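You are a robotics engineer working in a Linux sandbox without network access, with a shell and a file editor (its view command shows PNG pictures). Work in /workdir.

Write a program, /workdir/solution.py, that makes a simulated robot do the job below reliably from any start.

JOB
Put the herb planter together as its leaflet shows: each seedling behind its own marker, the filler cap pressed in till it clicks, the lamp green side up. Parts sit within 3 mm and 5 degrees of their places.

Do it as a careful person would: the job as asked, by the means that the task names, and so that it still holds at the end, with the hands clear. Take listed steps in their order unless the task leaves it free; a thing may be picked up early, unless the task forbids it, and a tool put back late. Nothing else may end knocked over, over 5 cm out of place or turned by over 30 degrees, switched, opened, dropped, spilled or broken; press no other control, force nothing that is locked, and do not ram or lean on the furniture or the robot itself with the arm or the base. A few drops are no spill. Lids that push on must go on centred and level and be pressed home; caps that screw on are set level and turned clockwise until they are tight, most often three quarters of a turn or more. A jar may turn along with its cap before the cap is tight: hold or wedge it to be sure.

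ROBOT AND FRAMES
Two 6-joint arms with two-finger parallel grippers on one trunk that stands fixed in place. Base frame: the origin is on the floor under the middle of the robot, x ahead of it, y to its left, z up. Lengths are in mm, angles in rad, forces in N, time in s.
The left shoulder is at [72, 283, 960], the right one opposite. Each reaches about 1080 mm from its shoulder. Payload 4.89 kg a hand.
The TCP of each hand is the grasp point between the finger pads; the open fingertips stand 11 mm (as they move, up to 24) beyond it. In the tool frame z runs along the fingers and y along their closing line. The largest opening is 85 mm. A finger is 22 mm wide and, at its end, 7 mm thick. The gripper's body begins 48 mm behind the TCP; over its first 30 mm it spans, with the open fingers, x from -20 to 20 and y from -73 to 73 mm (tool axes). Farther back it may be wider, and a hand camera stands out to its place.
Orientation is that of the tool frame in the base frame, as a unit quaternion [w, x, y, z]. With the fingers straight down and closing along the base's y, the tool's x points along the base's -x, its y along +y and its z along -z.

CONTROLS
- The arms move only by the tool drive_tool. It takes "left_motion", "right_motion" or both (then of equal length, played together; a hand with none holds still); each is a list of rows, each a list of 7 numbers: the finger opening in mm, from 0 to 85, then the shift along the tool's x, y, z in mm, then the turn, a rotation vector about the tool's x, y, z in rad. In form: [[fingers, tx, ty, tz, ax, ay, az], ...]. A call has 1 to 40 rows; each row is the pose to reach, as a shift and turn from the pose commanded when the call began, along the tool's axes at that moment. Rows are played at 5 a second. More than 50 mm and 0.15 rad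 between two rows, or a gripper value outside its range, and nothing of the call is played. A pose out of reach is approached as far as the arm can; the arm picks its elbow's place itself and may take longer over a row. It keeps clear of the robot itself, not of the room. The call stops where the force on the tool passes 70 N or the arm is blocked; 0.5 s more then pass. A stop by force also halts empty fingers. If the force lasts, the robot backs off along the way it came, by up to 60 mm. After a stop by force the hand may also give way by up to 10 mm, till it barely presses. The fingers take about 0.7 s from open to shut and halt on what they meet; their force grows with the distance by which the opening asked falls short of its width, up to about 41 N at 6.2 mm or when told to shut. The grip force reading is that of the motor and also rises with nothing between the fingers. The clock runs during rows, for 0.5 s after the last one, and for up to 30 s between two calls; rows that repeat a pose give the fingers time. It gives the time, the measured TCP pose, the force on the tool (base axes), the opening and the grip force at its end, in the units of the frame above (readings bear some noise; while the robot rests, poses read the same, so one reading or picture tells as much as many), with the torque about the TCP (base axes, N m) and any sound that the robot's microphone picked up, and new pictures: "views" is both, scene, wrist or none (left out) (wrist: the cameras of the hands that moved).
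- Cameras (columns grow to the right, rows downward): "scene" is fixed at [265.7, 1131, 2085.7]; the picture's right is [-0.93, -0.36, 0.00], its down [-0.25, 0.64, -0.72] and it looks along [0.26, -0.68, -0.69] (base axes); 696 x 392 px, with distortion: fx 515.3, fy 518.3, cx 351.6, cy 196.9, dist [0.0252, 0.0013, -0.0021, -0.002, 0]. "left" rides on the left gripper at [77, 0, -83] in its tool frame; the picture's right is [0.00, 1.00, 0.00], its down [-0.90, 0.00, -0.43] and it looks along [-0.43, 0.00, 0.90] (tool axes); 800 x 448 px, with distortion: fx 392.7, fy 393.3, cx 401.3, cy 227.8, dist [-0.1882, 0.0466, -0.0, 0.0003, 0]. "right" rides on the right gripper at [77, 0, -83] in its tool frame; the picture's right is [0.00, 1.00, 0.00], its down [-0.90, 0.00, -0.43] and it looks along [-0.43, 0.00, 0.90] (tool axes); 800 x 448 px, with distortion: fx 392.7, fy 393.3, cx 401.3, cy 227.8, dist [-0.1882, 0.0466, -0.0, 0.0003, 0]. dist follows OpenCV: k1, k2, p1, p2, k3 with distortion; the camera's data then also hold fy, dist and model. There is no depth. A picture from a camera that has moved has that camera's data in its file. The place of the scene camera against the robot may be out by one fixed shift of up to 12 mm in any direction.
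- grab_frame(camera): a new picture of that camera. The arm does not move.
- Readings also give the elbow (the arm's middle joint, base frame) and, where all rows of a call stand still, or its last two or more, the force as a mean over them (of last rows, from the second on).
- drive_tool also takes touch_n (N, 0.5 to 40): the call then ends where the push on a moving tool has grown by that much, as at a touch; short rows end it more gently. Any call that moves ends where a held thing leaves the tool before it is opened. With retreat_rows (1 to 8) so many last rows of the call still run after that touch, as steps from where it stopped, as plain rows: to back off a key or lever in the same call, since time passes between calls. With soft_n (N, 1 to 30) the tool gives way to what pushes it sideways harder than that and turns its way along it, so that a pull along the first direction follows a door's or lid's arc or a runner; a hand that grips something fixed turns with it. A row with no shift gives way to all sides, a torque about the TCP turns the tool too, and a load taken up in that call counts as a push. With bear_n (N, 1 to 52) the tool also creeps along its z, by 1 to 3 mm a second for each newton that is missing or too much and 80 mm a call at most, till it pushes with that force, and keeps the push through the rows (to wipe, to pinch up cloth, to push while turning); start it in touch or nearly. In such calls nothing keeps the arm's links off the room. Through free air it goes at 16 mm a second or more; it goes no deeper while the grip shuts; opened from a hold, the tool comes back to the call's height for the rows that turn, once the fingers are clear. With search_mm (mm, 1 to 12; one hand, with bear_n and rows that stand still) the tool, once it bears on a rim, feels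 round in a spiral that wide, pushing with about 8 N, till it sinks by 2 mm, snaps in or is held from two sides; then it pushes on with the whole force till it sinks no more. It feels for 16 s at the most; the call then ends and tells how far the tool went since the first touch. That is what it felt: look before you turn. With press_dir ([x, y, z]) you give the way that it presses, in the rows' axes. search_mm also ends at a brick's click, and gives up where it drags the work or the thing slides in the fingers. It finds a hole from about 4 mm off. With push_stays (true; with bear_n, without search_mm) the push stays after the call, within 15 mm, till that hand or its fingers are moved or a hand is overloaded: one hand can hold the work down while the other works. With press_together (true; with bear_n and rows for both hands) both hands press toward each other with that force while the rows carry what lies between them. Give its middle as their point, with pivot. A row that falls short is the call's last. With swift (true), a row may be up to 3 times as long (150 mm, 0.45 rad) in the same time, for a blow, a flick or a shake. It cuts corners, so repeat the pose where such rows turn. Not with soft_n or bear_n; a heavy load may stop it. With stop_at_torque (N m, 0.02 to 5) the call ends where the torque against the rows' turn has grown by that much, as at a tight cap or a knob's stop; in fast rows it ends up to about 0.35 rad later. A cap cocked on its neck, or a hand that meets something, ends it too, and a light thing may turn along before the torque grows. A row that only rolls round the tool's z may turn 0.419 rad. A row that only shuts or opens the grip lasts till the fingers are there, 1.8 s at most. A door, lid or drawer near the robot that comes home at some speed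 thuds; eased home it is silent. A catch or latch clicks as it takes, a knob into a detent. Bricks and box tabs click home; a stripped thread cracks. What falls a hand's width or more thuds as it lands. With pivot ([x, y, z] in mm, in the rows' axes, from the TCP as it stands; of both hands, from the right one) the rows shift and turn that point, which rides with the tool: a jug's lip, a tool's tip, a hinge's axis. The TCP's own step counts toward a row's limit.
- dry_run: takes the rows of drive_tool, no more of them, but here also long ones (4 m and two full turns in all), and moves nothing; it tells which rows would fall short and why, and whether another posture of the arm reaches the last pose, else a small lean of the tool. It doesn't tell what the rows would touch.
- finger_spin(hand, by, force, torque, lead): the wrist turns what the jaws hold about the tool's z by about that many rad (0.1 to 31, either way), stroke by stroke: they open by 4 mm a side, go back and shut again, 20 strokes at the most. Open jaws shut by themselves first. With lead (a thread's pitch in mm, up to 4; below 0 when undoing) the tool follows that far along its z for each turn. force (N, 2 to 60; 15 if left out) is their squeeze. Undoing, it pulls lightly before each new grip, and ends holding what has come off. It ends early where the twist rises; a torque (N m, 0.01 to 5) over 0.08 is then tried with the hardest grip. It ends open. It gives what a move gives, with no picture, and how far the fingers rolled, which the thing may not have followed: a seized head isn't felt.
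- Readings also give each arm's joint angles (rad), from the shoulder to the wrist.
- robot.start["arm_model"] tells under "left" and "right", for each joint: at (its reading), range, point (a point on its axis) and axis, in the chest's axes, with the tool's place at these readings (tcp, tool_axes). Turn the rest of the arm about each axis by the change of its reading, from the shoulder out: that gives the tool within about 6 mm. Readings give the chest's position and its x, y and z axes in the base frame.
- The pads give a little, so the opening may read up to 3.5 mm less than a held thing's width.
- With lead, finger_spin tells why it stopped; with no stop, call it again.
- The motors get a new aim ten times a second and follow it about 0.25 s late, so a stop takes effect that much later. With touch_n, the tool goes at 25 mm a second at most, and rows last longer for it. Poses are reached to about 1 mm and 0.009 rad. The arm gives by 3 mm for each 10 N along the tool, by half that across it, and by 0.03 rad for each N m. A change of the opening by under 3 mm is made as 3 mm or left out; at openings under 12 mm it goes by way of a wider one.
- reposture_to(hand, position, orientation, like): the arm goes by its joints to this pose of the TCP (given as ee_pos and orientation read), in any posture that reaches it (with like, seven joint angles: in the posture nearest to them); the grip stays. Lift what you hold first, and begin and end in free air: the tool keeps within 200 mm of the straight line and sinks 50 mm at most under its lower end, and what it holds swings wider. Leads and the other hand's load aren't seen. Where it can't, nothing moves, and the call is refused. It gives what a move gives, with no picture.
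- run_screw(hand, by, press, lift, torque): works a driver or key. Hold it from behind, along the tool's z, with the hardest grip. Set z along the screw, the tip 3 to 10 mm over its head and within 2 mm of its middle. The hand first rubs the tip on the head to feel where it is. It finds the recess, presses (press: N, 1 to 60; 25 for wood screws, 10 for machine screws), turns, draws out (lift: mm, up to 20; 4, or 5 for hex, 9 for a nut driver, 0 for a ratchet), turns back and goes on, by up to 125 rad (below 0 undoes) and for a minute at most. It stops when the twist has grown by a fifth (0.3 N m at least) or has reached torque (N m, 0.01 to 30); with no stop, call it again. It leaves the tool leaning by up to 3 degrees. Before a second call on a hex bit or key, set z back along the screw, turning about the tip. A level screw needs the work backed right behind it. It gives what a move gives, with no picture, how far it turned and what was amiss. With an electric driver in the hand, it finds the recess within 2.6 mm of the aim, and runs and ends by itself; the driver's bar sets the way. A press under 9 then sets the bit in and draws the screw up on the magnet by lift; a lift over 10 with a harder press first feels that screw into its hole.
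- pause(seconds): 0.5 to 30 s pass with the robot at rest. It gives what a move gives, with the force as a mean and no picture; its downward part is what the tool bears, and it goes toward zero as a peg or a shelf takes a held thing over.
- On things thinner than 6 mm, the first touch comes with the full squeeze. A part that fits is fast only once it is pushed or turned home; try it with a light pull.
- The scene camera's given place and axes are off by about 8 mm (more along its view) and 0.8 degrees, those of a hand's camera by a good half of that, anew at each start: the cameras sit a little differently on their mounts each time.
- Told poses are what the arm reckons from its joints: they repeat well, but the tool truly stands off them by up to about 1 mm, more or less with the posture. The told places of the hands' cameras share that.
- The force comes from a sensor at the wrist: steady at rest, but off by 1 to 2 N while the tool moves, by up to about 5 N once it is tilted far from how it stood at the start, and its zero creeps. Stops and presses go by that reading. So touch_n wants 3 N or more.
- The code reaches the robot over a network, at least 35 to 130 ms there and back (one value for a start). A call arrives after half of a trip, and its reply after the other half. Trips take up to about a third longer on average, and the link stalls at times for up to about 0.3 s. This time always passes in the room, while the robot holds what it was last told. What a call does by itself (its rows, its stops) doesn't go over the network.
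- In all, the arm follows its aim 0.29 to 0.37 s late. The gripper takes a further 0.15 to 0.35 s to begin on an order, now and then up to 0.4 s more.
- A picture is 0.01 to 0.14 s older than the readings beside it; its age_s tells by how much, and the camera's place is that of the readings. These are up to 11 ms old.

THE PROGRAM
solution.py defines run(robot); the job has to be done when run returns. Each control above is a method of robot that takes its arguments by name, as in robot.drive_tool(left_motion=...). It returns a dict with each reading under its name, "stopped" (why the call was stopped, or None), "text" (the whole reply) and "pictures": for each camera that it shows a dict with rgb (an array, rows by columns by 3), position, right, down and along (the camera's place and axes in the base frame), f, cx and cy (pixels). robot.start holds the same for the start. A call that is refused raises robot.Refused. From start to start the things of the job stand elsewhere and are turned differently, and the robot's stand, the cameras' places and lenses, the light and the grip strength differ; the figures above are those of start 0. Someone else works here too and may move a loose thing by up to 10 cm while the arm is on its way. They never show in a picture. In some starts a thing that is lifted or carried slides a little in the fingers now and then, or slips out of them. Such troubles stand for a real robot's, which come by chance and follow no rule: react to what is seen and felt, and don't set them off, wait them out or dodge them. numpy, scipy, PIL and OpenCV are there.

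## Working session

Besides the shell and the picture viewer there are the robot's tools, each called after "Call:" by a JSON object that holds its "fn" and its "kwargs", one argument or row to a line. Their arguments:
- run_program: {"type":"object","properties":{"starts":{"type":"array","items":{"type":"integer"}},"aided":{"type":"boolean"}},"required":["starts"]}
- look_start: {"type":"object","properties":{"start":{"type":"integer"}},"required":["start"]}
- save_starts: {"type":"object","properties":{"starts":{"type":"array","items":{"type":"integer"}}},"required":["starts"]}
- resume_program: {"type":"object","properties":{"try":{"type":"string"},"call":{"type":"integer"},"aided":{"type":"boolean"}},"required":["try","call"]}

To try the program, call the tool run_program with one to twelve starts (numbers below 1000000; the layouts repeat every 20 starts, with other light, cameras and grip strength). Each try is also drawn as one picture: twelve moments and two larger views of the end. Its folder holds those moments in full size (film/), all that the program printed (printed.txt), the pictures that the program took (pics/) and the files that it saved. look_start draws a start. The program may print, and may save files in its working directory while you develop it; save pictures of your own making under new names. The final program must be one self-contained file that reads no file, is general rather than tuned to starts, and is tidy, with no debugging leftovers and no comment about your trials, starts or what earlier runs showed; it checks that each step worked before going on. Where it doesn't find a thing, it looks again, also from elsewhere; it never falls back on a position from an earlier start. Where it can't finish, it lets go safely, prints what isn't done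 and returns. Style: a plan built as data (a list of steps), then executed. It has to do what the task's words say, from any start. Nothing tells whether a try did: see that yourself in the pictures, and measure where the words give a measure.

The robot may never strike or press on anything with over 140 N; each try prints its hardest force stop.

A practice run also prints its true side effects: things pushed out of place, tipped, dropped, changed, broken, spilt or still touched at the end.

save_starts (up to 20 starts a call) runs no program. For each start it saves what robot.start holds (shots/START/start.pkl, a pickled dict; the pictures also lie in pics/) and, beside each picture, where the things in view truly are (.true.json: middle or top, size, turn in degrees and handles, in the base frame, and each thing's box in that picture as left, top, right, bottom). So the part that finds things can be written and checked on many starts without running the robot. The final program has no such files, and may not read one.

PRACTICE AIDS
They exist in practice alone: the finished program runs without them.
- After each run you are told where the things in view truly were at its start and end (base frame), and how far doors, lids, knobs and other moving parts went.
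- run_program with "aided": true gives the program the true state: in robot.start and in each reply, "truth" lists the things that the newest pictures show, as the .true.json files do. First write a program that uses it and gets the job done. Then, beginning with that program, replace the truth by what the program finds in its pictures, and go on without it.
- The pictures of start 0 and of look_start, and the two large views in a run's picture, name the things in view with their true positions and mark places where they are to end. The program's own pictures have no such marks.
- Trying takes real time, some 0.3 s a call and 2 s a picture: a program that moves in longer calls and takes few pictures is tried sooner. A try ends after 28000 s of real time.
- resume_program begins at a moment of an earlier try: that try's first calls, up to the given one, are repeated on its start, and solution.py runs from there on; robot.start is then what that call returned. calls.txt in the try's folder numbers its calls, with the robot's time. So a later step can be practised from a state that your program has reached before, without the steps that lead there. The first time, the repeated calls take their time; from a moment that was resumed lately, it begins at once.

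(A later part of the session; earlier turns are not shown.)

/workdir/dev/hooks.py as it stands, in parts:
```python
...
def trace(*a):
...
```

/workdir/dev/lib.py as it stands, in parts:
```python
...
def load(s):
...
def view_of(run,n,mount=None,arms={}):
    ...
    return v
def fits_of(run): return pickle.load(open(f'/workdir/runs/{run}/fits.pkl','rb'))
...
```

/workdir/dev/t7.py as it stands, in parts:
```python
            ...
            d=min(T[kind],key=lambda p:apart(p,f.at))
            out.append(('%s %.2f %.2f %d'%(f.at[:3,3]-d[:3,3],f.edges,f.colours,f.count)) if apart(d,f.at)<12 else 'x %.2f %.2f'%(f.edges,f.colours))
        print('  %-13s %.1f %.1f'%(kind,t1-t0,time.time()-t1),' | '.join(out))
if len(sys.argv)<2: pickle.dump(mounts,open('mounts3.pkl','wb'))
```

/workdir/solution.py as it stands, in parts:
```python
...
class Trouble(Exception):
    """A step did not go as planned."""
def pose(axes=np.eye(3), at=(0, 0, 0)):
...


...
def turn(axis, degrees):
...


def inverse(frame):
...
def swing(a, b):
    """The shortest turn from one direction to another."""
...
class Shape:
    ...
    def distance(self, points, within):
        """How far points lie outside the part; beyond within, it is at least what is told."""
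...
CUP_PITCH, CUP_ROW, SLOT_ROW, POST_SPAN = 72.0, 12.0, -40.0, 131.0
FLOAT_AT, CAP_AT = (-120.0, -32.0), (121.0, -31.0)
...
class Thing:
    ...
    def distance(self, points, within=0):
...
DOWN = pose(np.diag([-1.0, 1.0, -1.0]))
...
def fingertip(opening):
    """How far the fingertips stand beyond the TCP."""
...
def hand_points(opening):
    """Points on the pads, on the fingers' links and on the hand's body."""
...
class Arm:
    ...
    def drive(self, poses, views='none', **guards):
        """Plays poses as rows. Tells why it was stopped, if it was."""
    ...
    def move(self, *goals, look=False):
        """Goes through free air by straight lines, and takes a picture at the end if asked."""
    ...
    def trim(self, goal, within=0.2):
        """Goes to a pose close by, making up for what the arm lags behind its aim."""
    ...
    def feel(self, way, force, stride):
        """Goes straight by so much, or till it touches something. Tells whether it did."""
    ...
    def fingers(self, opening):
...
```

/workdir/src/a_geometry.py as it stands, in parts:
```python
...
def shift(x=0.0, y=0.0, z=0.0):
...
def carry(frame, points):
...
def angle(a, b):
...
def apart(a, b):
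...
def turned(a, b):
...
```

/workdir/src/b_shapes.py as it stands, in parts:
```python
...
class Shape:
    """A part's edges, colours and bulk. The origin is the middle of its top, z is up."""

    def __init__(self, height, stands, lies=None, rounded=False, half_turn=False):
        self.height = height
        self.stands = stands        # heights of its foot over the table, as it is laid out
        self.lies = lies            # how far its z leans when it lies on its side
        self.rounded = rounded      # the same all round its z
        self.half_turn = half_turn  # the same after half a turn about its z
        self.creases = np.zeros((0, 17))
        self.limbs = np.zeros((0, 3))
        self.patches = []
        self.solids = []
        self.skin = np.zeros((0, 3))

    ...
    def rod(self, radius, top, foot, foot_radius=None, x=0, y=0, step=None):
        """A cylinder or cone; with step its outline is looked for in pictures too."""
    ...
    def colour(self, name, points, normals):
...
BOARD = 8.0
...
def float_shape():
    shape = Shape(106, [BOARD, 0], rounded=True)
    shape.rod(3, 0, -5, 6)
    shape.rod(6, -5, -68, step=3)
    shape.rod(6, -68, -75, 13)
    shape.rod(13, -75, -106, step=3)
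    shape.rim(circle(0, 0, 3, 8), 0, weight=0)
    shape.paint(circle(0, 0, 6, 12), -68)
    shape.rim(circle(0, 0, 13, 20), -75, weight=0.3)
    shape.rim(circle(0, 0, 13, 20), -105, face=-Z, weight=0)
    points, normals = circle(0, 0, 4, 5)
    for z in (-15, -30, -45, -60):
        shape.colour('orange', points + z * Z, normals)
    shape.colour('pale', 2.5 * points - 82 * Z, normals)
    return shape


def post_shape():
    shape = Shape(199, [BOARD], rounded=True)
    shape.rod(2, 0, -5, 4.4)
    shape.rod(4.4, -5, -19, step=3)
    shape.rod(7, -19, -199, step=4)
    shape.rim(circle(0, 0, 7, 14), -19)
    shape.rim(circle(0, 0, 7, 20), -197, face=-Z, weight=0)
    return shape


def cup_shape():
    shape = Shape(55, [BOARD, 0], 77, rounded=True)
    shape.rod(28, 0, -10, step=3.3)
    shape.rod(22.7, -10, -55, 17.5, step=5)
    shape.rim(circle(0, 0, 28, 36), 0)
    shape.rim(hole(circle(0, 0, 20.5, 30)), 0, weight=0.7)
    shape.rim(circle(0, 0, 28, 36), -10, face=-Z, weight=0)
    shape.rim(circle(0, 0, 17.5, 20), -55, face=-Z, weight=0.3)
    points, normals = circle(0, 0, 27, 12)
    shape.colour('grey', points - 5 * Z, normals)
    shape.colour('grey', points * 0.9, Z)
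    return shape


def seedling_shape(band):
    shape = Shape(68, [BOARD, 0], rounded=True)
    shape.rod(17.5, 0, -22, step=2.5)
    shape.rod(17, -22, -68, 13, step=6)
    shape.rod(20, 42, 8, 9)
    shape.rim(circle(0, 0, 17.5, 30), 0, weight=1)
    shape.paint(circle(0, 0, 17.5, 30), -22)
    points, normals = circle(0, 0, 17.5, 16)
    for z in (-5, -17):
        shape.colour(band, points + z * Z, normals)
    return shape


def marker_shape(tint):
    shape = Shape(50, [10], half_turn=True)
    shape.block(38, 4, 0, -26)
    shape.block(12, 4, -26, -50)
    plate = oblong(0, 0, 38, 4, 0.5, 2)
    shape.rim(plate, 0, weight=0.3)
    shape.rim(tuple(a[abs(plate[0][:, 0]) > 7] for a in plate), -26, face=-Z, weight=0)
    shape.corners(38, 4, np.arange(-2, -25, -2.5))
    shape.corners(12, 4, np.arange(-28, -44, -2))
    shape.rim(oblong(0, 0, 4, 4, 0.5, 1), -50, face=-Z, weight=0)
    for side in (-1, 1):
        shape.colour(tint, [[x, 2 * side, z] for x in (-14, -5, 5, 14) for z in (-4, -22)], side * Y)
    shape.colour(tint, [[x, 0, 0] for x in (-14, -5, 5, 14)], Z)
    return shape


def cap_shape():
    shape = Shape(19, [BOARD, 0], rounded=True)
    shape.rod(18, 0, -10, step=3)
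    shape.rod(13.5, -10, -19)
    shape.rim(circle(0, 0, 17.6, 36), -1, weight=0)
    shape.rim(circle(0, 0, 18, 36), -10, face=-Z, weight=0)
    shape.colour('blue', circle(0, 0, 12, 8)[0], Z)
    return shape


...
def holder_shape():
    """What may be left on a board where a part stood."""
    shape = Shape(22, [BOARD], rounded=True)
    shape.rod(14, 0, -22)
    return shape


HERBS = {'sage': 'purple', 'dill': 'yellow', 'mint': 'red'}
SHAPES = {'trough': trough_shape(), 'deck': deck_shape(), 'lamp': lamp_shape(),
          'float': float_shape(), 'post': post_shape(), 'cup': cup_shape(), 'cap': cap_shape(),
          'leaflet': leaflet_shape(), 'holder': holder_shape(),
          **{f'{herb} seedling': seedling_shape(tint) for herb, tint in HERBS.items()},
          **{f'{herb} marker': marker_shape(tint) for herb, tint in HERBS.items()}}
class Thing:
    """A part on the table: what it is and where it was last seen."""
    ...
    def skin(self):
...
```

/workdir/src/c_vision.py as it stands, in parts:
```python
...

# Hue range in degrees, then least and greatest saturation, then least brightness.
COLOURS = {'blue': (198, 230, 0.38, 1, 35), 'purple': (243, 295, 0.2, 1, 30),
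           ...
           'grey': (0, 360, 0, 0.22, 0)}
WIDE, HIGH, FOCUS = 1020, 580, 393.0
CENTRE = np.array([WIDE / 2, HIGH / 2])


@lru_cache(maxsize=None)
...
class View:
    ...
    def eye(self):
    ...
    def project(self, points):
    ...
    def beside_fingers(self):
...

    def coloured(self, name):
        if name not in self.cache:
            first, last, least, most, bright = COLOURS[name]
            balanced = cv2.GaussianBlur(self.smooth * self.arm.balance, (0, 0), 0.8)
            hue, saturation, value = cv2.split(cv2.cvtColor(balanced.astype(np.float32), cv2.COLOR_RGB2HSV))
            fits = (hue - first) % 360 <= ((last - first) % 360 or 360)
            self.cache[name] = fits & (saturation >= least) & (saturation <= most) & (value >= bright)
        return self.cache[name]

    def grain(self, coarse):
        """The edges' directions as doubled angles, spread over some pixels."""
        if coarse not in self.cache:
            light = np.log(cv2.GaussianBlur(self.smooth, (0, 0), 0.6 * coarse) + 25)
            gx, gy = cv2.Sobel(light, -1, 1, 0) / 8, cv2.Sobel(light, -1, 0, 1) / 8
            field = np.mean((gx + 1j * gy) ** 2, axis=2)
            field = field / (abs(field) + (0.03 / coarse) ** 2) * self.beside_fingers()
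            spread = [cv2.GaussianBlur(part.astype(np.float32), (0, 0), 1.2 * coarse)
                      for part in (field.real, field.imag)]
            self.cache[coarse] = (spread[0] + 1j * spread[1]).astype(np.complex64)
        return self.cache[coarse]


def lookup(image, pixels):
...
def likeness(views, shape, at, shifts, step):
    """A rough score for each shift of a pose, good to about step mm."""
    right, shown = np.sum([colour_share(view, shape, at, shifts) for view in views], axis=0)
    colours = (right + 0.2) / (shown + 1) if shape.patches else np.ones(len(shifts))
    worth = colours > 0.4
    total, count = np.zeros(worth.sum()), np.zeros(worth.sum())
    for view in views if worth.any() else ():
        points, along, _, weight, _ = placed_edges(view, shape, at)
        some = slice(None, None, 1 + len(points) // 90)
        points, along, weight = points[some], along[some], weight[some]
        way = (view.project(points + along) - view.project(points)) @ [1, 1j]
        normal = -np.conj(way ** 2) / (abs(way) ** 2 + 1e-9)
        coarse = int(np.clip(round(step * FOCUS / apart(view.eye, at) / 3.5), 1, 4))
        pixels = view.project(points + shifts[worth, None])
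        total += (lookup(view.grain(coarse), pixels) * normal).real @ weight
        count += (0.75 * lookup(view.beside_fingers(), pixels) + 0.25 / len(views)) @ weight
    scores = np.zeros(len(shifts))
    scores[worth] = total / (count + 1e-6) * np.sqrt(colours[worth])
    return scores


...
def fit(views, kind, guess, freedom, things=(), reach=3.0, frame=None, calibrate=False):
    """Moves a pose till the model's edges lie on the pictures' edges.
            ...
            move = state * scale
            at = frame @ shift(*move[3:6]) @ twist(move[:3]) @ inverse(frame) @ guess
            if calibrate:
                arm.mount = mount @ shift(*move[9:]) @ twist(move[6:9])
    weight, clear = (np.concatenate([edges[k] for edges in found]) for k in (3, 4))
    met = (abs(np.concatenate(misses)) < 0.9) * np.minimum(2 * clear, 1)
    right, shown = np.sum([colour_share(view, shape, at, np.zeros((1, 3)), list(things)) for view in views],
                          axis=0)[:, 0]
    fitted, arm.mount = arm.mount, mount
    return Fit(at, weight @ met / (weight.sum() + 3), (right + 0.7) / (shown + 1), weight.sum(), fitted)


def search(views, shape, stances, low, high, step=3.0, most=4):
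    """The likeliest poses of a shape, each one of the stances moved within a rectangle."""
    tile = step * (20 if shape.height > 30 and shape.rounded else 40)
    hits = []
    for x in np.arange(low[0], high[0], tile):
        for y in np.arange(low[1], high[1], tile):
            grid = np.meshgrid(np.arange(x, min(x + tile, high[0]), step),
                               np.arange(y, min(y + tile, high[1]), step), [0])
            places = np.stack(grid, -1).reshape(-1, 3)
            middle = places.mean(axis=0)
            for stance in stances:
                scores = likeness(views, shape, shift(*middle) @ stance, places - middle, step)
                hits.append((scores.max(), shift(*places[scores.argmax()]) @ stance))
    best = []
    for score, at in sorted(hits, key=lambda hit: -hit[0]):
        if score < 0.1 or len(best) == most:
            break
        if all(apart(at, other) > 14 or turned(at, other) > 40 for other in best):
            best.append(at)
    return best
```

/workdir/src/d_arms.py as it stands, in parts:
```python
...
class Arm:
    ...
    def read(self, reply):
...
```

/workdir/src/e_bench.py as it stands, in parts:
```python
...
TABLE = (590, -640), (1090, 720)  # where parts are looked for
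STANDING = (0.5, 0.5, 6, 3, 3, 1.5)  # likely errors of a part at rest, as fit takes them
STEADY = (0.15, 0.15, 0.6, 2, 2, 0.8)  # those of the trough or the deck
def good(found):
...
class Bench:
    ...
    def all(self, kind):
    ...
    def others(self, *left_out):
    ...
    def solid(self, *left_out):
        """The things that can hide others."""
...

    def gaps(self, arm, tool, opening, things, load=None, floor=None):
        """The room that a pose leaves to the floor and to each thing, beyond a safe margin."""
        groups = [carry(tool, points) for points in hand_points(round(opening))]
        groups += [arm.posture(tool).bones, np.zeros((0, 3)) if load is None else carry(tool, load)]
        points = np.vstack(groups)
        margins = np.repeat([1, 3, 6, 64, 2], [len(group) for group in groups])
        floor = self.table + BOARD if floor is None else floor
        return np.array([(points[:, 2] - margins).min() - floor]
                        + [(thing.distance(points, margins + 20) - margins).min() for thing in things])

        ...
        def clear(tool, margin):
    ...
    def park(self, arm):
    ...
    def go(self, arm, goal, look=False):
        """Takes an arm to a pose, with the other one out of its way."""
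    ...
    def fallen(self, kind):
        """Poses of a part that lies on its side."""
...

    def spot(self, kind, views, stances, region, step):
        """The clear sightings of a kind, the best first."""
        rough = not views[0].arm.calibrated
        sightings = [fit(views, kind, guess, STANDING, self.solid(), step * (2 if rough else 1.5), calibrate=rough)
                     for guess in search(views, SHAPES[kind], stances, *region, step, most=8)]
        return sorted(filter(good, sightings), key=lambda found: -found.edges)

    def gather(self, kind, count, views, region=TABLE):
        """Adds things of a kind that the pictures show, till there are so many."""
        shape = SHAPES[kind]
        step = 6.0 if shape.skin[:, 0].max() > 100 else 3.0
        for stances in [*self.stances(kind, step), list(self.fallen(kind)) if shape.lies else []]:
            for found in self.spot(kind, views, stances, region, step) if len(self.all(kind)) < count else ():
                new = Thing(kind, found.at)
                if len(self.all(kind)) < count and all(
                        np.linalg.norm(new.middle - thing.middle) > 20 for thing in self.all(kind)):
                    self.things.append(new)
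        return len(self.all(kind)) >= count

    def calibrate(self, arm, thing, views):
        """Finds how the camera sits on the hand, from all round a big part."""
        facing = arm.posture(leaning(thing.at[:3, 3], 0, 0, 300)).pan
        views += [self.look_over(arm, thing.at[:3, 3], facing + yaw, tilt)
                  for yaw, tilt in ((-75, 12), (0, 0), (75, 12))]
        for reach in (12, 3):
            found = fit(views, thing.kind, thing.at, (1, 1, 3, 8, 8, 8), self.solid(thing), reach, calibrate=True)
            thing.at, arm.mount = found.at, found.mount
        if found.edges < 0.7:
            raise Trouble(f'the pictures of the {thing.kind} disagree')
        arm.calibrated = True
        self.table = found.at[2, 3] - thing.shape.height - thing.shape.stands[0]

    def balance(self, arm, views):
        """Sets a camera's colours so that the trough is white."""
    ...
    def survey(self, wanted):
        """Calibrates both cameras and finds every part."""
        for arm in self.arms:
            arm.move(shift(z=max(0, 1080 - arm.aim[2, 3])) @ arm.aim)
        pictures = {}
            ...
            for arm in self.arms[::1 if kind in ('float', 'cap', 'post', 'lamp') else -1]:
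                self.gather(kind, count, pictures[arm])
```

View /workdir/v/sf.png

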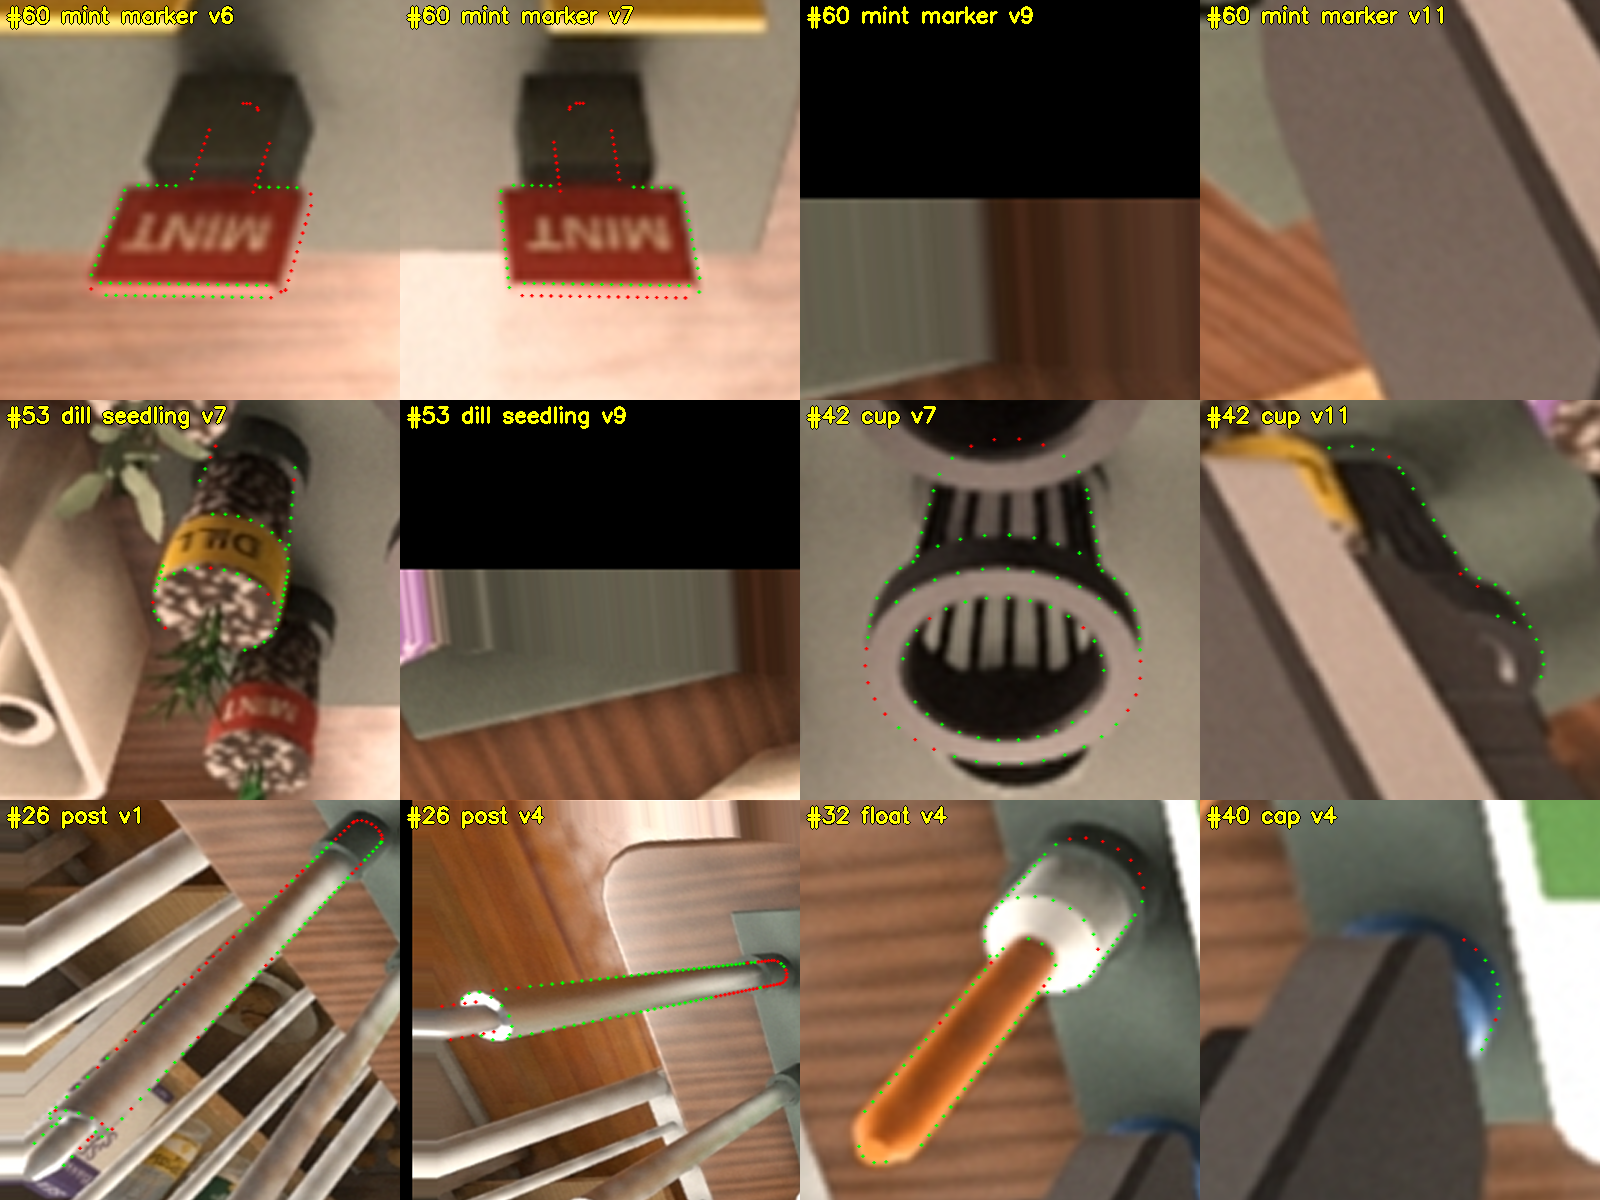

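```bash
cd /workdir; python3 - <<'EOF'
p='src/c_vision.py'; s=open(p).read()
old=s[s.index("# Hue range"):s.index("WIDE, HIGH")]
new='''# Ranges of hue (degrees), saturation and brightness; a colour may have several.
COLOURS = {'blue': [(198, 230, 0.38, 1, 35, 999)], 'purple': [(243, 295, 0.2, 1, 30, 999)],
           'red': [(345, 13, 0.35, 1, 35, 999)], 'yellow': [(37, 64, 0.33, 1, 40, 999)],
           'orange': [(14, 34, 0.55, 1, 60, 999)], 'green': [(90, 142, 0.18, 1, 50, 999)],
           'wood': [(14, 48, 0.2, 0.8, 50, 999)], 'pale': [(0, 360, 0, 0.36, 60, 999)],
           'slate': [(195, 330, 0, 0.26, 0, 165), (0, 360, 0, 0.09, 0, 165), (0, 360, 0, 0.4, 0, 38)]}
'''
s=s.replace(old,new)
old=s[s.index("    def coloured(self"):s.index("    def grain(self")]
new='''    def coloured(self, name):
        if 'hsv' not in self.cache:
            balanced = cv2.GaussianBlur(self.smooth * self.arm.balance, (0, 0), 0.8)
            self.cache['hsv'] = cv2.split(cv2.cvtColor(balanced.astype(np.float32), cv2.COLOR_RGB2HSV))
        if name not in self.cache:
            hue, saturation, value = self.cache['hsv']
            self.cache[name] = np.any([((hue - first) % 360 <= ((last - first) % 360 or 360))
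                                       & (saturation >= dull) & (saturation <= vivid)
                                       & (value >= dark) & (value <= bright)
                                       for first, last, dull, vivid, dark, bright in COLOURS[name]], axis=0)
        return self.cache[name]

    def covers(self, points):
        """Whether any of the points lies in the picture, near enough to make out a part."""
        near = np.linalg.norm(points - self.eye[:3, 3], axis=1) < SIGHT
        return (near & (lookup(self.free, self.project(points)) > 0)).any()

'''
s=s.replace(old,new)
s=s.replace("CENTRE = np.array([WIDE / 2, HIGH / 2])\n","CENTRE = np.array([WIDE / 2, HIGH / 2])\nSIGHT = 580.0\n")
old=s[s.index("def search(views"):]
new='''def search(views, shape, stances, low, high, step, most=8):
    """The likeliest poses of a shape, each one of the stances moved within a rectangle."""
    tile = step * 20
    hits = []
    for x, y in product(np.arange(low[0], high[0], tile), np.arange(low[1], high[1], tile)):
        grid = np.meshgrid(np.arange(x, min(x + tile, high[0]), step),
                           np.arange(y, min(y + tile, high[1]), step), [0])
        places = np.stack(grid, -1).reshape(-1, 3)
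        middle = places.mean(axis=0)
        near = [view for view in views if view.covers(carry(shift(*middle) @ stances[0], shape.skin))]
        if shape.patches:
            name, points, _ = shape.patches[0]
            spread = (places[::3, None] + carry(stances[0], points[::2])).reshape(-1, 3)
            if not any(lookup(view.coloured(name) & (view.free > 0), view.project(spread)).mean() > 0.004
                       for view in near):
                continue
        for stance in stances if near else ():
            scores = likeness(near, shape, shift(*middle) @ stance, places - middle, step)
            hits.append((scores.max(), shift(*places[scores.argmax()]) @ stance))
    best = []
    for score, at in sorted(hits, key=lambda hit: -hit[0]):
        if score < 0.1 or len(best) == most:
            break
        if all(apart(at, other) > 14 or turned(at, other) > 40 for other in best):
            best.append(at)
    return best
'''
s=s.replace(old,new)
s=s.replace("        count += (0.75 * lookup(view.beside_fingers(), pixels) + 0.25 / len(views)) @ weight\n","        count += (lookup(view.beside_fingers(), pixels) + 0.5 / len(views)) @ weight\n")
open(p,'w').write(s)

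p='src/b_shapes.py'; s=open(p).read()
s=s.replace("shape.colour('grey',","shape.colour('slate',")
s=s.replace("def __init__(self, height, stands, lies=None, rounded=False, half_turn=False):","def __init__(self, height, stands, socket=0, lies=None, rounded=False, half_turn=False):")
s=s.replace("        self.lies = lies ","        self.socket = socket        # how far its holder on a board comes up its side\n        self.lies = lies ")
s=s.replace("Shape(55, [BOARD, 0], 77, rounded","Shape(55, [BOARD, 0], socket=8, lies=77, rounded")
s=s.replace("Shape(106, [BOARD, 0], rounded","Shape(106, [BOARD, 0], socket=10, rounded")
s=s.replace("Shape(199, [BOARD], rounded","Shape(199, [BOARD], socket=26, rounded")
s=s.replace("Shape(68, [BOARD, 0], rounded","Shape(68, [BOARD, 0], socket=14, rounded")
s=s.replace("Shape(50, [10], half_turn","Shape(50, [10], socket=22, half_turn")
s=s.replace("Shape(19, [BOARD, 0], rounded","Shape(19, [BOARD, 0], socket=6, rounded")
s=s.replace('''    """What may be left on a board where a part stood."""
    shape = Shape(22, [BOARD], rounded=True)
    shape.rod(14, 0, -22)''','''    """What a part stands in on its board."""
    shape = Shape(30, [], rounded=True)
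    shape.rod(19, 0, -30)''')
open(p,'w').write(s)

p='src/e_bench.py'; s=open(p).read()
s=s.replace('''    def gaps(self''','''    def holder(self, thing):
        """The holder that a thing stands in, if it stands on a board."""
        foot = thing.at @ shift(z=-thing.shape.height)
        on_board = abs(foot[2, 3] - self.table - BOARD) < 4.5 and angle(foot[:3, 2], Z) < 8
        return [Thing('holder', foot @ shift(z=thing.shape.socket))] * bool(on_board and thing.shape.socket)

    def measure(self, thing, views, freedom=STANDING, reach=4.0, calibrate=False):
        """Fits a thing to pictures, from where it is thought to be."""
        views = [view for view in views if view.covers(thing.skin)] or views
        return fit(views, thing.kind, thing.at, freedom, self.solid(thing) + self.holder(thing), reach,
                   shift(*thing.middle), calibrate)

    def gaps(self''')
old=s[s.index("    def spot(self"):s.index("    def calibrate(self")]
new='''    def spot(self, kind, views, stances, region, step):
        """The clear sightings of a kind, the best first."""
        rough = not views[0].arm.calibrated
        sightings = [self.measure(Thing(kind, guess), views, STANDING, step * (2 if rough else 1.5), rough)
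                     for guess in search(views, SHAPES[kind], stances, *region, step)]
        return sorted(filter(good, sightings), key=lambda found: (0.5 - found.edges) * found.count ** 0.5)

    def gather(self, kind, count, views, region=TABLE):
        """Adds things of a kind that the pictures show, till there are so many."""
        shape = SHAPES[kind]
        step = 7.0 if shape.skin[:, 0].max() > 100 else 3.0
        rounds = [(stances, step) for stances in self.stances(kind, step)]
        for stances, step in rounds + ([(list(self.fallen(kind)), 4.5)] if shape.lies else []):
            for found in self.spot(kind, views, stances, region, step) if len(self.all(kind)) < count else ():
                new = Thing(kind, found.at)
                if len(self.all(kind)) < count and all(
                        np.linalg.norm(new.middle - thing.middle) > 20 for thing in self.all(kind)):
                    self.things.append(new)
        return len(self.all(kind)) >= count

'''
s=s.replace(old,new)
s=s.replace("            found = fit(views, thing.kind, thing.at, (1, 1, 3, 8, 8, 8), self.solid(thing), reach, calibrate=True)\n","            found = self.measure(thing, views, (1, 1, 3, 8, 8, 8), reach, calibrate=True)\n")
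open(p,'w').write(s)
EOF
cat > dev/t9.py <<'EOF'
from lib import *
import lib
class B(Bench):
    def __init__(s): s.things=[]; s.table=750.
for run in sys.argv[1:]:
    F=fits_of(run); b=B(); V={}
    last=pickle.load(open(f'/workdir/runs/{run}/view011.pkl','rb'))
    for side,ns,k in (('right',range(6),'deck'),('left',range(6,12),'trough')):
        f=[f for f in F if f['kind']==k and f['views']==list(ns) and f['reach']==3][0]
        V[side]=[view_of(run,n) for n in ns]; a=V[side][0].arm; a.calibrated=True
        r=fit(V[side],k,f['at'],(1,1,3,8,8,8),reach=12,calibrate=True); a.mount=r.mount
        r=fit(V[side],k,r.at,(1,1,3,8,8,8),reach=3,calibrate=True); a.mount=r.mount
        if k=='deck':
            b.things.append(Thing(k,r.at)); t0=time.time(); b.gather('trough',1,V[side][:3]); print('trough %.1f'%(time.time()-t0),b.all('trough')[0].middle)
        b.balance(a,V[side])
    m=b.measure
    def meas(t,*a,**k):
        f=m(t,*a,**k); log.append('%s %.2f %.2f %d'%(Thing(t.kind,f.at).middle.round(),f.edges,f.colours,f.count) if f.edges>0.45 else '-'); return f
    b.measure=meas
    for kind,n in {'leaflet':1,'lamp':1,'post':2,'float':1,'cap':1,'cup':3,**{f'{h} {w}':1 for h in HERBS for w in ('seedling','marker')}}.items():
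        t0=time.time(); log=[]
        b.gather(kind,n,V['right' if kind in('lamp','post','float','cap') else 'left'])
        print('%-13s %.1f'%(kind,time.time()-t0),len(b.all(kind)),' | '.join(log).replace('- | ','-'))
EOF
cd dev; python3 t9.py 010_start0 010_start12 010_start19 | tr -s ' '
```

```text
trough 3.7 [789.95 0.1 786.52]
leaflet 5.8 1 [1019. 16. 753.] 0.86 0.99 124 | [933. 158. 750.] 0.64 0.74 8 | [933. -3. 750.] 0.58 0.93 9 | --[1017. -97. 753.] 0.81 0.93 113 | -[1020. 12. 753.] 0.84 0.99 155
lamp 1.6 1 [ 790. -367. 777.] 0.94 0.85 1290 | [ 722. -367. 777.] 0.56 0.49 1250 | [ 809. -367. 777.] 0.75 0.80 1299 | --
post 1.5 2 [ 735. -420. 857.] 0.80 0.70 479 | [ 665. -420. 857.] 0.74 0.70 390 | [ 772. -609. 858.] 0.55 0.70 137 | [ 759. -614. 858.] 0.46 0.70 142 | ---[ 930. -639. 858.] 0.52 0.70 71
float 1.1 1 [ 820. -420. 809.] 0.86 0.94 397 | ----
cap 0.2 1 [ 904. -417. 766.] 0.80 0.87 136
cup 16.1 3 [749. 280. 786.] 0.70 0.86 351 | [674. 280. 786.] 0.67 0.93 320 | ------[940. 278. 773.] 0.86 0.87 236 | -------
sage seedling 0.5 1 [675. 205. 792.] 0.66 0.99 231 | -
sage marker 0.5 1 [675. 360. 785.] 0.76 0.99 174
dill seedling 0.6 1 [750. 205. 792.] 0.73 0.96 254 | -
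dill marker 1.0 1 [750. 360. 785.] 0.90 0.86 176 | --
mint seedling 0.6 1 [825. 205. 792.] 0.75 0.87 269 | -
mint marker 0.9 1 [825. 361. 785.] 0.69 0.81 235 | -
trough 3.9 [789.67 -50.08 787.02]
leaflet 5.3 1 [1025. -33. 753.] 0.85 0.99 93 | -[975. 472. 750.] 0.46 0.98 25 | -[1011. -147. 753.] 0.83 0.87 89 | -[842. 471. 750.] 0.58 0.92 41 | -
lamp 1.6 1 [ 790. -417. 778.] 0.97 0.85 1277 | [ 721. -417. 778.] 0.58 0.47 1210 | [ 873. -417. 777.] 0.53 0.40 1255 | -
post 1.7 2 [ 665. -470. 857.] 0.73 0.70 376 | [ 734. -470. 857.] 0.77 0.70 447 | [ 732. -573. 857.] 0.48 0.70 228 | -[ 745. -614. 859.] 0.48 0.70 217 | [ 647. -634. 857.] 0.48 0.70 105 | --
float 1.1 1 [ 820. -470. 810.] 0.73 0.98 401 | ---
cap 0.3 1 [ 904. -467. 766.] 0.77 0.96 163
cup 1.7 3 [772. 416. 778.] 0.86 0.76 283 | [750. 230. 786.] 0.73 0.92 349 | [675. 230. 786.] 0.73 0.92 352 | ---
sage seedling 0.4 1 [675. 155. 792.] 0.69 0.96 255 | -
sage marker 0.4 1 [675. 311. 785.] 0.83 0.99 218
dill seedling 0.5 1 [750. 155. 792.] 0.75 0.99 236 | -
dill marker 0.8 1 [750. 311. 786.] 0.91 0.78 176 | [734. 322. 785.] 0.52 0.39 199 | -
mint seedling 0.5 1 [825. 155. 792.] 0.78 0.90 270 | -
mint marker 0.8 1 [825. 311. 782.] 0.66 0.89 180 | -[807. 323. 785.] 0.45 0.37 170
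trough 3.4 [790.15 50.3 787.75]
leaflet 5.6 1 --[1013. 66. 752.] 0.89 0.99 83 | [676. 487. 750.] 0.46 0.37 24 | --[1010. -47. 753.] 0.87 0.90 81 | -
lamp 1.5 1 [ 790. -317. 778.] 0.92 0.83 1284 | [ 721. -317. 778.] 0.53 0.46 1265 | --
post 1.8 2 [ 665. -370. 858.] 0.70 0.70 382 | [ 735. -370. 858.] 0.74 0.70 443 | ---[ 680. -632. 858.] 0.54 0.70 95 | --
float 1.5 1 [ 820. -370. 810.] 0.76 1.00 443 | -[ 770. -599. 802.] 0.47 0.38 201 | -----
cap 0.3 1 [ 905. -367. 767.] 0.76 0.80 192
cup 2.2 3 [812. 339. 786.] 0.76 0.82 462 | [737. 334. 786.] 0.70 0.97 363 | [662. 329. 786.] 0.62 0.93 333 | -----
sage seedling 0.3 1 [667. 254. 792.] 0.65 0.99 229
sage marker 0.5 1 [658. 409. 784.] 0.75 0.99 140
dill seedling 0.5 1 [743. 259. 792.] 0.67 0.99 229 | -
dill marker 0.7 1 [733. 414. 785.] 0.85 0.89 188 | -
mint seedling 0.5 1 [817. 264. 791.] 0.73 0.96 263 | -
mint marker 0.6 1 [807. 419. 785.] 0.72 0.80 237
```

```bash
cd /workdir; python3 - <<'EOF'
p='src/c_vision.py'; s=open(p).read()
s=s.replace('''    fitted, arm.mount = arm.mount, mount
''','''    fitted, arm.mount = arm.mount, mount
    if shape.rounded:
        at = pose((swing(guess[:3, 2], at[:3, 2]) @ guess)[:3, :3], at[:3, 3])
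''')
open(p,'w').write(s)
p='src/e_bench.py'; s=open(p).read()
s=s.replace('''                self.gather(kind, count, pictures[arm])
''','''                self.gather(kind, count, pictures[arm])
        self.gather('leaflet', 1, sum(pictures.values(), []))
''')
open(p,'w').write(s)
EOF
cat > src/f_steps.py <<'EOF'

# ---------------------------------------------------------------- the plan

# point: where the pads meet the part; heading: 0 closes along its y; bite: how far the
# fingertips go beyond the point; squeeze and spread: the openings to hold and to clear it.
Grip = namedtuple('Grip', 'point heading width bite squeeze spread tilts cost')
ANY_TILT = (0, 10, 20, 30, 38, 45, 52, -10, -20, -30, -38, -45, -52)
GRIPS = {
    'float': [Grip((0, 0, -16), 0, 12, 10, 0, 32, ANY_TILT[:7], 0)],
    'deck': [Grip((0, -34.4, -4), heading, 51, 4.5, 0, 62, (0,), 0) for heading in (0, 180)],
    'cup': [Grip((0, 0, -4), 0, 55.5, 4, 52, 68, ANY_TILT, 0)],
    'seedling': [Grip((0, 0, -6), 0, 34, 6, 32.5, 47, ANY_TILT, 0)],
    'marker': [Grip((0, 0, -6), 0, 4, 7, 0, 16, ANY_TILT[:4], 0)],
    'cap': [Grip((0, 0, -4), 0, 36, 4, 33, 48, ANY_TILT, 0)],
    'post': [Grip((0, 0, -40), 0, 14, 14, 0, 34, ANY_TILT[:7], 0),
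             Grip((0, 0, -65), 0, 14, 14, 0, 34, ANY_TILT[3:7], -3)],
    'lamp': [Grip((x, 0, -6), 0, 36, 6, 0, 50, ANY_TILT, abs(x) / 5) for x in (0, -40, 40)],
}

# seat: the part's top on its base; entry: how far it goes in; hover: how far over its seat
# it is lined up; drop: how far over it it may be let go; click: it has to be pressed home.
Step = namedtuple('Step', 'title kind base seat entry hover drop click', defaults=(0, False))
COLUMNS = {'sage': -CUP_PITCH, 'dill': 0.0, 'mint': CUP_PITCH}
PLAN = [
    Step('float into its tube', 'float', 'trough', (*FLOAT_AT, 36), 35, 50),
    Step('deck onto the trough', 'deck', 'trough', (0, 0, 10), 6, 56),
    *[Step(f'net cup for the {herb}', 'cup', 'deck', (COLUMNS[herb], CUP_ROW, 10), 45, 60, drop=8)
      for herb in reversed(HERBS)],
    *[Step(f'{herb} seedling', f'{herb} seedling', 'deck', (COLUMNS[herb], CUP_ROW, 25), 53, 68, drop=8)
      for herb in HERBS],
    *[Step(f'{herb} marker', f'{herb} marker', 'deck', (COLUMNS[herb], SLOT_ROW, 26), 24, 38)
      for herb in HERBS],
    Step('filler cap', 'cap', 'deck', (*CAP_AT, 10), 9, 26, drop=3, click=True),
    Step('left post', 'post', 'deck', (-POST_SPAN, CUP_ROW, 119), 80, 92),
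    Step('right post', 'post', 'deck', (POST_SPAN, CUP_ROW, 119), 80, 92),
    Step('lamp, green side up', 'lamp', 'deck', (0, CUP_ROW, 116), 19, 34),
]

# ---------------------------------------------------------------- doing it

STAND_OFF = 70.0
IN_HAND = (1.0, 0.6, 1.0, 0.5, 0.7, 2.0)  # likely errors of a held part, in the tool's axes
Way = namedtuple('Way', 'cost arm grip tool')


def holds(kind):
    """The ways to grip a part, the plainest first: their cost, and the tool in the part's frame."""
    ways = []
    for grip in GRIPS[kind.split()[-1]]:
        for tilt in grip.tilts:
            tool = (shift(*grip.point) @ turn(Z, grip.heading) @ turn(Y, -tilt) @ DOWN
                    @ shift(z=grip.bite - fingertip(grip.width)))
            if SHAPES[kind].distance(carry(tool, hand_points(grip.spread)[2]), 20).min() > 3:
                ways.append((grip.cost + 0.3 * abs(tilt) + 3 * (tilt < 0), grip, tool))
    return sorted(ways, key=lambda way: way[0])


def spins(shape, at):
    """The poses that are as good as a given one."""
    if shape.rounded:
        level = np.degrees(np.arctan2(-at[2, 1], -at[2, 0])) if angle(at[:3, 2], Z) > 10 else 0
        return [at @ turn(Z, level + spin) for spin in range(0, 360, 15)]
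    return [at, at @ turn(Z, 180)] if shape.half_turn else [at]


def nearest(shape, seat, at):
    """The pose in a seat that a part comes to with the least turn."""
    if shape.rounded:
        return pose((swing(at[:3, 2], seat[:3, 2]) @ at)[:3, :3], seat[:3, 3])
    return min(spins(shape, seat), key=lambda spun: turned(spun, at))


class Job(Bench):
    """Carries the steps of the plan out."""

    def seat(self, step):
        return self.all(step.base)[0].at @ shift(*step.seat)

    def best_way(self, arm, grip, hold, thing, at, rise, drop=0):
        """The roomiest way for the hand to meet a part at a pose, if there is one."""
        things, best = self.others(thing), Way(np.inf, arm, grip, None)
        floor = min(self.table + BOARD, carry(at, thing.shape.skin)[:, 2].min())
        for spun in spins(thing.shape, at):
            tool = spun @ hold
            if not all(map(arm.reaches, (tool, tool @ shift(z=-STAND_OFF), shift(z=rise) @ tool))):
                continue
            gaps = self.gaps(arm, tool, grip.width, things, floor=floor)
            if -drop < gaps.min() < 0:
                tool = shift(z=0.3 - gaps.min()) @ tool
                gaps = self.gaps(arm, tool, grip.width, things, floor=floor)
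            passes = [(tool @ shift(z=-back), grip.spread) for back in (0, 15, 35, STAND_OFF)]
            for stop, opening in passes + [(shift(z=rise * share) @ tool, grip.width) for share in (0.5, 1)]:
                if gaps.min() >= 0:
                    gaps = np.minimum(gaps, self.gaps(arm, stop, opening, things, floor=floor))
            posture = arm.posture(tool)
            cost = 6 * np.sum(np.clip(1 - gaps / 10, 0, 1) ** 2) + abs(posture.roll) / 60 + 60 / (posture.slack + 5)
            if gaps.min() >= 0 and cost < best.cost:
                best = Way(cost, arm, grip, tool)
        return best

    def choose(self, step, thing):
        """The arm and grip with which a thing can be both taken and put in its seat."""
        best = Way(np.inf, None, None, None)
        for cost, grip, hold in holds(thing.kind):
            for arm in self.arms if cost < best.cost - 8 else ():
                take = self.best_way(arm, grip, hold, thing, thing.at, thing.shape.socket + 20)
                if cost + take.cost < best.cost:
                    put = self.best_way(arm, grip, hold, thing, self.seat(step), step.hover, step.drop)
                    if cost + take.cost + put.cost < best.cost:
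                        best = take._replace(cost=cost + take.cost + put.cost)
        return best

    def confirm(self, thing, views, freedom=STANDING):
        found = self.measure(thing, views, freedom)
        if not good(found):
            raise Trouble(f'the {thing.kind} is not where it was')
        return found.at

    def fetch(self, step, thing, way):
        """Takes a thing and lifts it clear."""
        arm, grip, hold = way.arm, way.grip, inverse(thing.at) @ way.tool
        arm.opening = grip.spread
        views = [self.go(arm, way.tool @ shift(z=-STAND_OFF), look=True)]
        thing.at = self.confirm(thing, views)
        tool = thing.at @ hold
        arm.move(tool @ shift(z=-STAND_OFF))
        if arm.feel(tool[:3, 2] * STAND_OFF, 5, 5):
            raise Trouble(f'the hand met something on its way to the {thing.kind}')
        views.append(arm.move(tool, look=True))
        thing.at = self.confirm(thing, views)
        arm.fingers(grip.squeeze)
        if abs(arm.width - grip.width) > 3.5:
            raise Trouble(f'the fingers missed the {thing.kind}')
        self.things += self.holder(thing)
        arm.load, arm.hold = thing, inverse(views[-1].tool) @ thing.at
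        arm.move(shift(z=thing.shape.socket + 20) @ arm.aim)

    def look_at_load(self, arm, view):
        thing = arm.load
        found = fit([view], thing.kind, view.tool @ arm.hold, IN_HAND, frame=view.tool @ shift(z=12))
        if not good(found):
            raise Trouble(f'the {thing.kind} is not in the hand as it was')
        thing.at, arm.hold = found.at, inverse(view.tool) @ found.at

    def move_base(self, base, at):
        motion = at @ inverse(base.at)
        for thing in self.things:
            if thing.step or thing.kind == 'trough':
                thing.at = motion @ thing.at

    def deliver(self, step, arm, grip):
        """Lines the held thing up over its seat, lowers it in and lets go."""
        thing, base = arm.load, self.all(step.base)[0]
        way = self.best_way(arm, grip, inverse(arm.hold), thing, self.seat(step), step.hover, step.drop)
        if way.tool is None:
            raise Trouble(f'the {thing.kind} cannot be brought to its place')
        early = (way.tool @ arm.hold)[2, 3] - self.seat(step)[2, 3]
        hover = shift(z=step.hover - early) @ way.tool
        if thing.kind == 'deck':
            view = self.go(arm, shift(-110, 0, 20) @ hover, look=True)
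            self.look_at_load(arm, view)
            self.move_base(base, self.confirm(base, [view], STEADY))
        view = self.go(arm, hover, look=True)
        for _ in range(3):
            self.look_at_load(arm, view)
            if thing.kind != 'deck':
                self.move_base(base, self.confirm(base, [view], STEADY))
            goal = shift(z=step.hover) @ nearest(thing.shape, self.seat(step), thing.at)
            motion = goal @ inverse(thing.at)
            if apart(goal, thing.at) < 1.5 and turned(goal, thing.at) < 0.5:
                break
            view = arm.move(motion @ arm.aim, look=True)
        goal = motion @ view.tool
        down = step.hover - step.entry - 4 if thing.kind != 'deck' else 0
        arm.trim(shift(z=-down) @ pose((motion @ arm.aim)[:3, :3], goal[:3, 3]))
        left = lambda: arm.at[2, 3] - goal[2, 3] + step.hover - early
        touched = arm.feel(-Z * min(12, left() + 3), 4, 1.2)
        if not touched and left() > 8:
            touched = arm.feel(-Z * (left() - 6), 6, 3.5)
        if not touched:
            touched = arm.feel(-Z * (left() + (0 if early else 3)), 4, 1.2)
        trace('   lowered', step.title, 'left %.1f' % left(), touched, 'early %.1f' % early)
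        if left() > 4 and touched:
            arm.drive([arm.aim] * 3, bear_n=10, search_mm=3)
            trace('   searched', 'left %.1f' % left(), arm.at[:3, 3] - goal[:3, 3])
            arm.aim = arm.at
        thing.at = nearest(thing.shape, self.seat(step), thing.at)
        thing.step, arm.load = step, None
        arm.fingers(grip.spread)
        view = arm.move(arm.aim @ shift(z=-STAND_OFF), look=True)
        found = self.measure(thing, [view], (1, 1, 1, 2, 2, 4))
        trace('   placed', found.at[:3, 3] - thing.at[:3, 3], turned(found.at, thing.at))

    def press(self, step, thing):
        arm = self.arms[0]
        hold = DOWN @ shift(z=-fingertip(0))
        way = self.best_way(arm, Grip(None, 0, 0, 0, 0, 0, (), 0), hold, thing, thing.at, 20)
        arm.opening = 0
        self.go(arm, shift(z=20) @ way.tool, look=True)
        arm.feel(-Z * 24, 4, 1.5)
        for force in (15, 25, 35, 50):
            arm.drive([arm.aim] * 6, bear_n=force)
            trace(arm.reply['text'][-500:])
        arm.aim = arm.at
        view = arm.move(shift(z=70) @ way.tool, look=True)
        found = self.measure(thing, [view], (1, 1, 1, 2, 2, 4))

    def carry_out(self, step):
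        ways = [(self.choose(step, thing), thing) for thing in self.all(step.kind) if not thing.step]
        way, thing = min(ways, key=lambda pair: pair[0].cost)
        if way.tool is None:
            raise Trouble('no way')
        trace('STEP', step.title, way.arm.side, 'cost %.1f' % way.cost, 'tilt %.0f' % angle(way.tool[:3, 2], -thing.at[:3, 2]), way.arm.posture(way.tool)[:2])
        self.fetch(step, thing, way)
        self.deliver(step, way.arm, way.grip)
        if step.click:
            self.press(step, thing)


def run(robot):
    job = Job(robot)
    job.survey(Counter(step.kind for step in PLAN))
    for step in PLAN:
        try:
            job.carry_out(step)
        except Trouble as trouble:
            print(step.title, trouble)
            return
    for arm in job.arms:
        job.park(arm)
EOF
cat src/*.py dev/hooks.py > solution.py
```

```text
(no output)
```

Call:
{"fn": "run_program", "kwargs": {
  "starts": [19],
  "aided": true
}}

```text
start 19: the program ran to its end; ended at 275 s after 96 calls; force stops 0; side effects: herb cup mint is still touched; picture: runs/011_start19/film.png
truly, at the start (base frame, mm): planter trough middle [790.0, 50.0, 787.0], turned -90.0 degrees; water-level float middle [820.0, -370.0, 811.0], turned -90.0 degrees; planter deck middle [790.0, -205.0, 772.0], turned 0.0 degrees; net cup middle [663.0, 329.0, 785.0], turned -86.0 degrees; sage seedling middle [668.0, 254.0, 814.0], turned -86.0 degrees; sage marker middle [658.0, 409.0, 785.0], turned -86.0 degrees; net cup middle [738.0, 334.0, 785.0], turned -86.0 degrees; dill seedling middle [743.0, 259.0, 812.0], turned -86.0 degrees; dill marker middle [733.0, 413.0, 785.0], turned -86.0 degrees; net cup middle [813.0, 338.0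, 785.0], turned -86.0 degrees; mint seedling middle [818.0, 263.0, 810.0], turned -86.0 degrees; mint marker middle [808.0, 418.0, 785.0], turned -86.0 degrees; lamp post middle [665.0, -370.0, 857.0], turned -90.0 degrees; lamp post middle [735.0, -370.0, 857.0], turned -90.0 degrees; grow lamp middle [790.0, -317.0, 778.0], turned 0.0 degrees; filler cap middle [905.0, -367.0, 767.0], turned 0.0 degrees
truly, at the end (base frame, mm): planter trough middle [790.0, 50.0, 787.0], turned -90.0 degrees; water-level float middle [758.0, 170.0, 809.0], turned -15.0 degrees; planter deck middle [790.0, 51.0, 827.0], turned -90.0 degrees; net cup middle [801.0, -21.0, 817.0], turned -57.0 degrees; sage seedling middle [668.0, 254.0, 814.0], turned -86.0 degrees; sage marker middle [658.0, 409.0, 785.0], turned -86.0 degrees; net cup middle [802.0, 51.0, 817.0], turned -88.0 degrees; dill seedling middle [743.0, 259.0, 812.0], turned -86.0 degrees; dill marker middle [733.0, 413.0, 785.0], turned -86.0 degrees; net cup middle [801.0, 121.0, 833.0], turned -85.0 degrees; mint seedling middle [818.0, 263.0, 810.0], turned -86.0 degrees; mint marker middle [808.0, 418.0, 785.0], turned -86.0 degrees; lamp post middle [665.0, -370.0, 857.0], turned -90.0 degrees; lamp post middle [735.0, -370.0, 857.0], turned -90.0 degrees; grow lamp middle [790.0, -317.0, 778.0], turned 0.0 degrees; filler cap middle [905.0, -367.0, 767.0], turned 0.0 degrees
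net cup for the sage the left arm was stopped: out of reach
```

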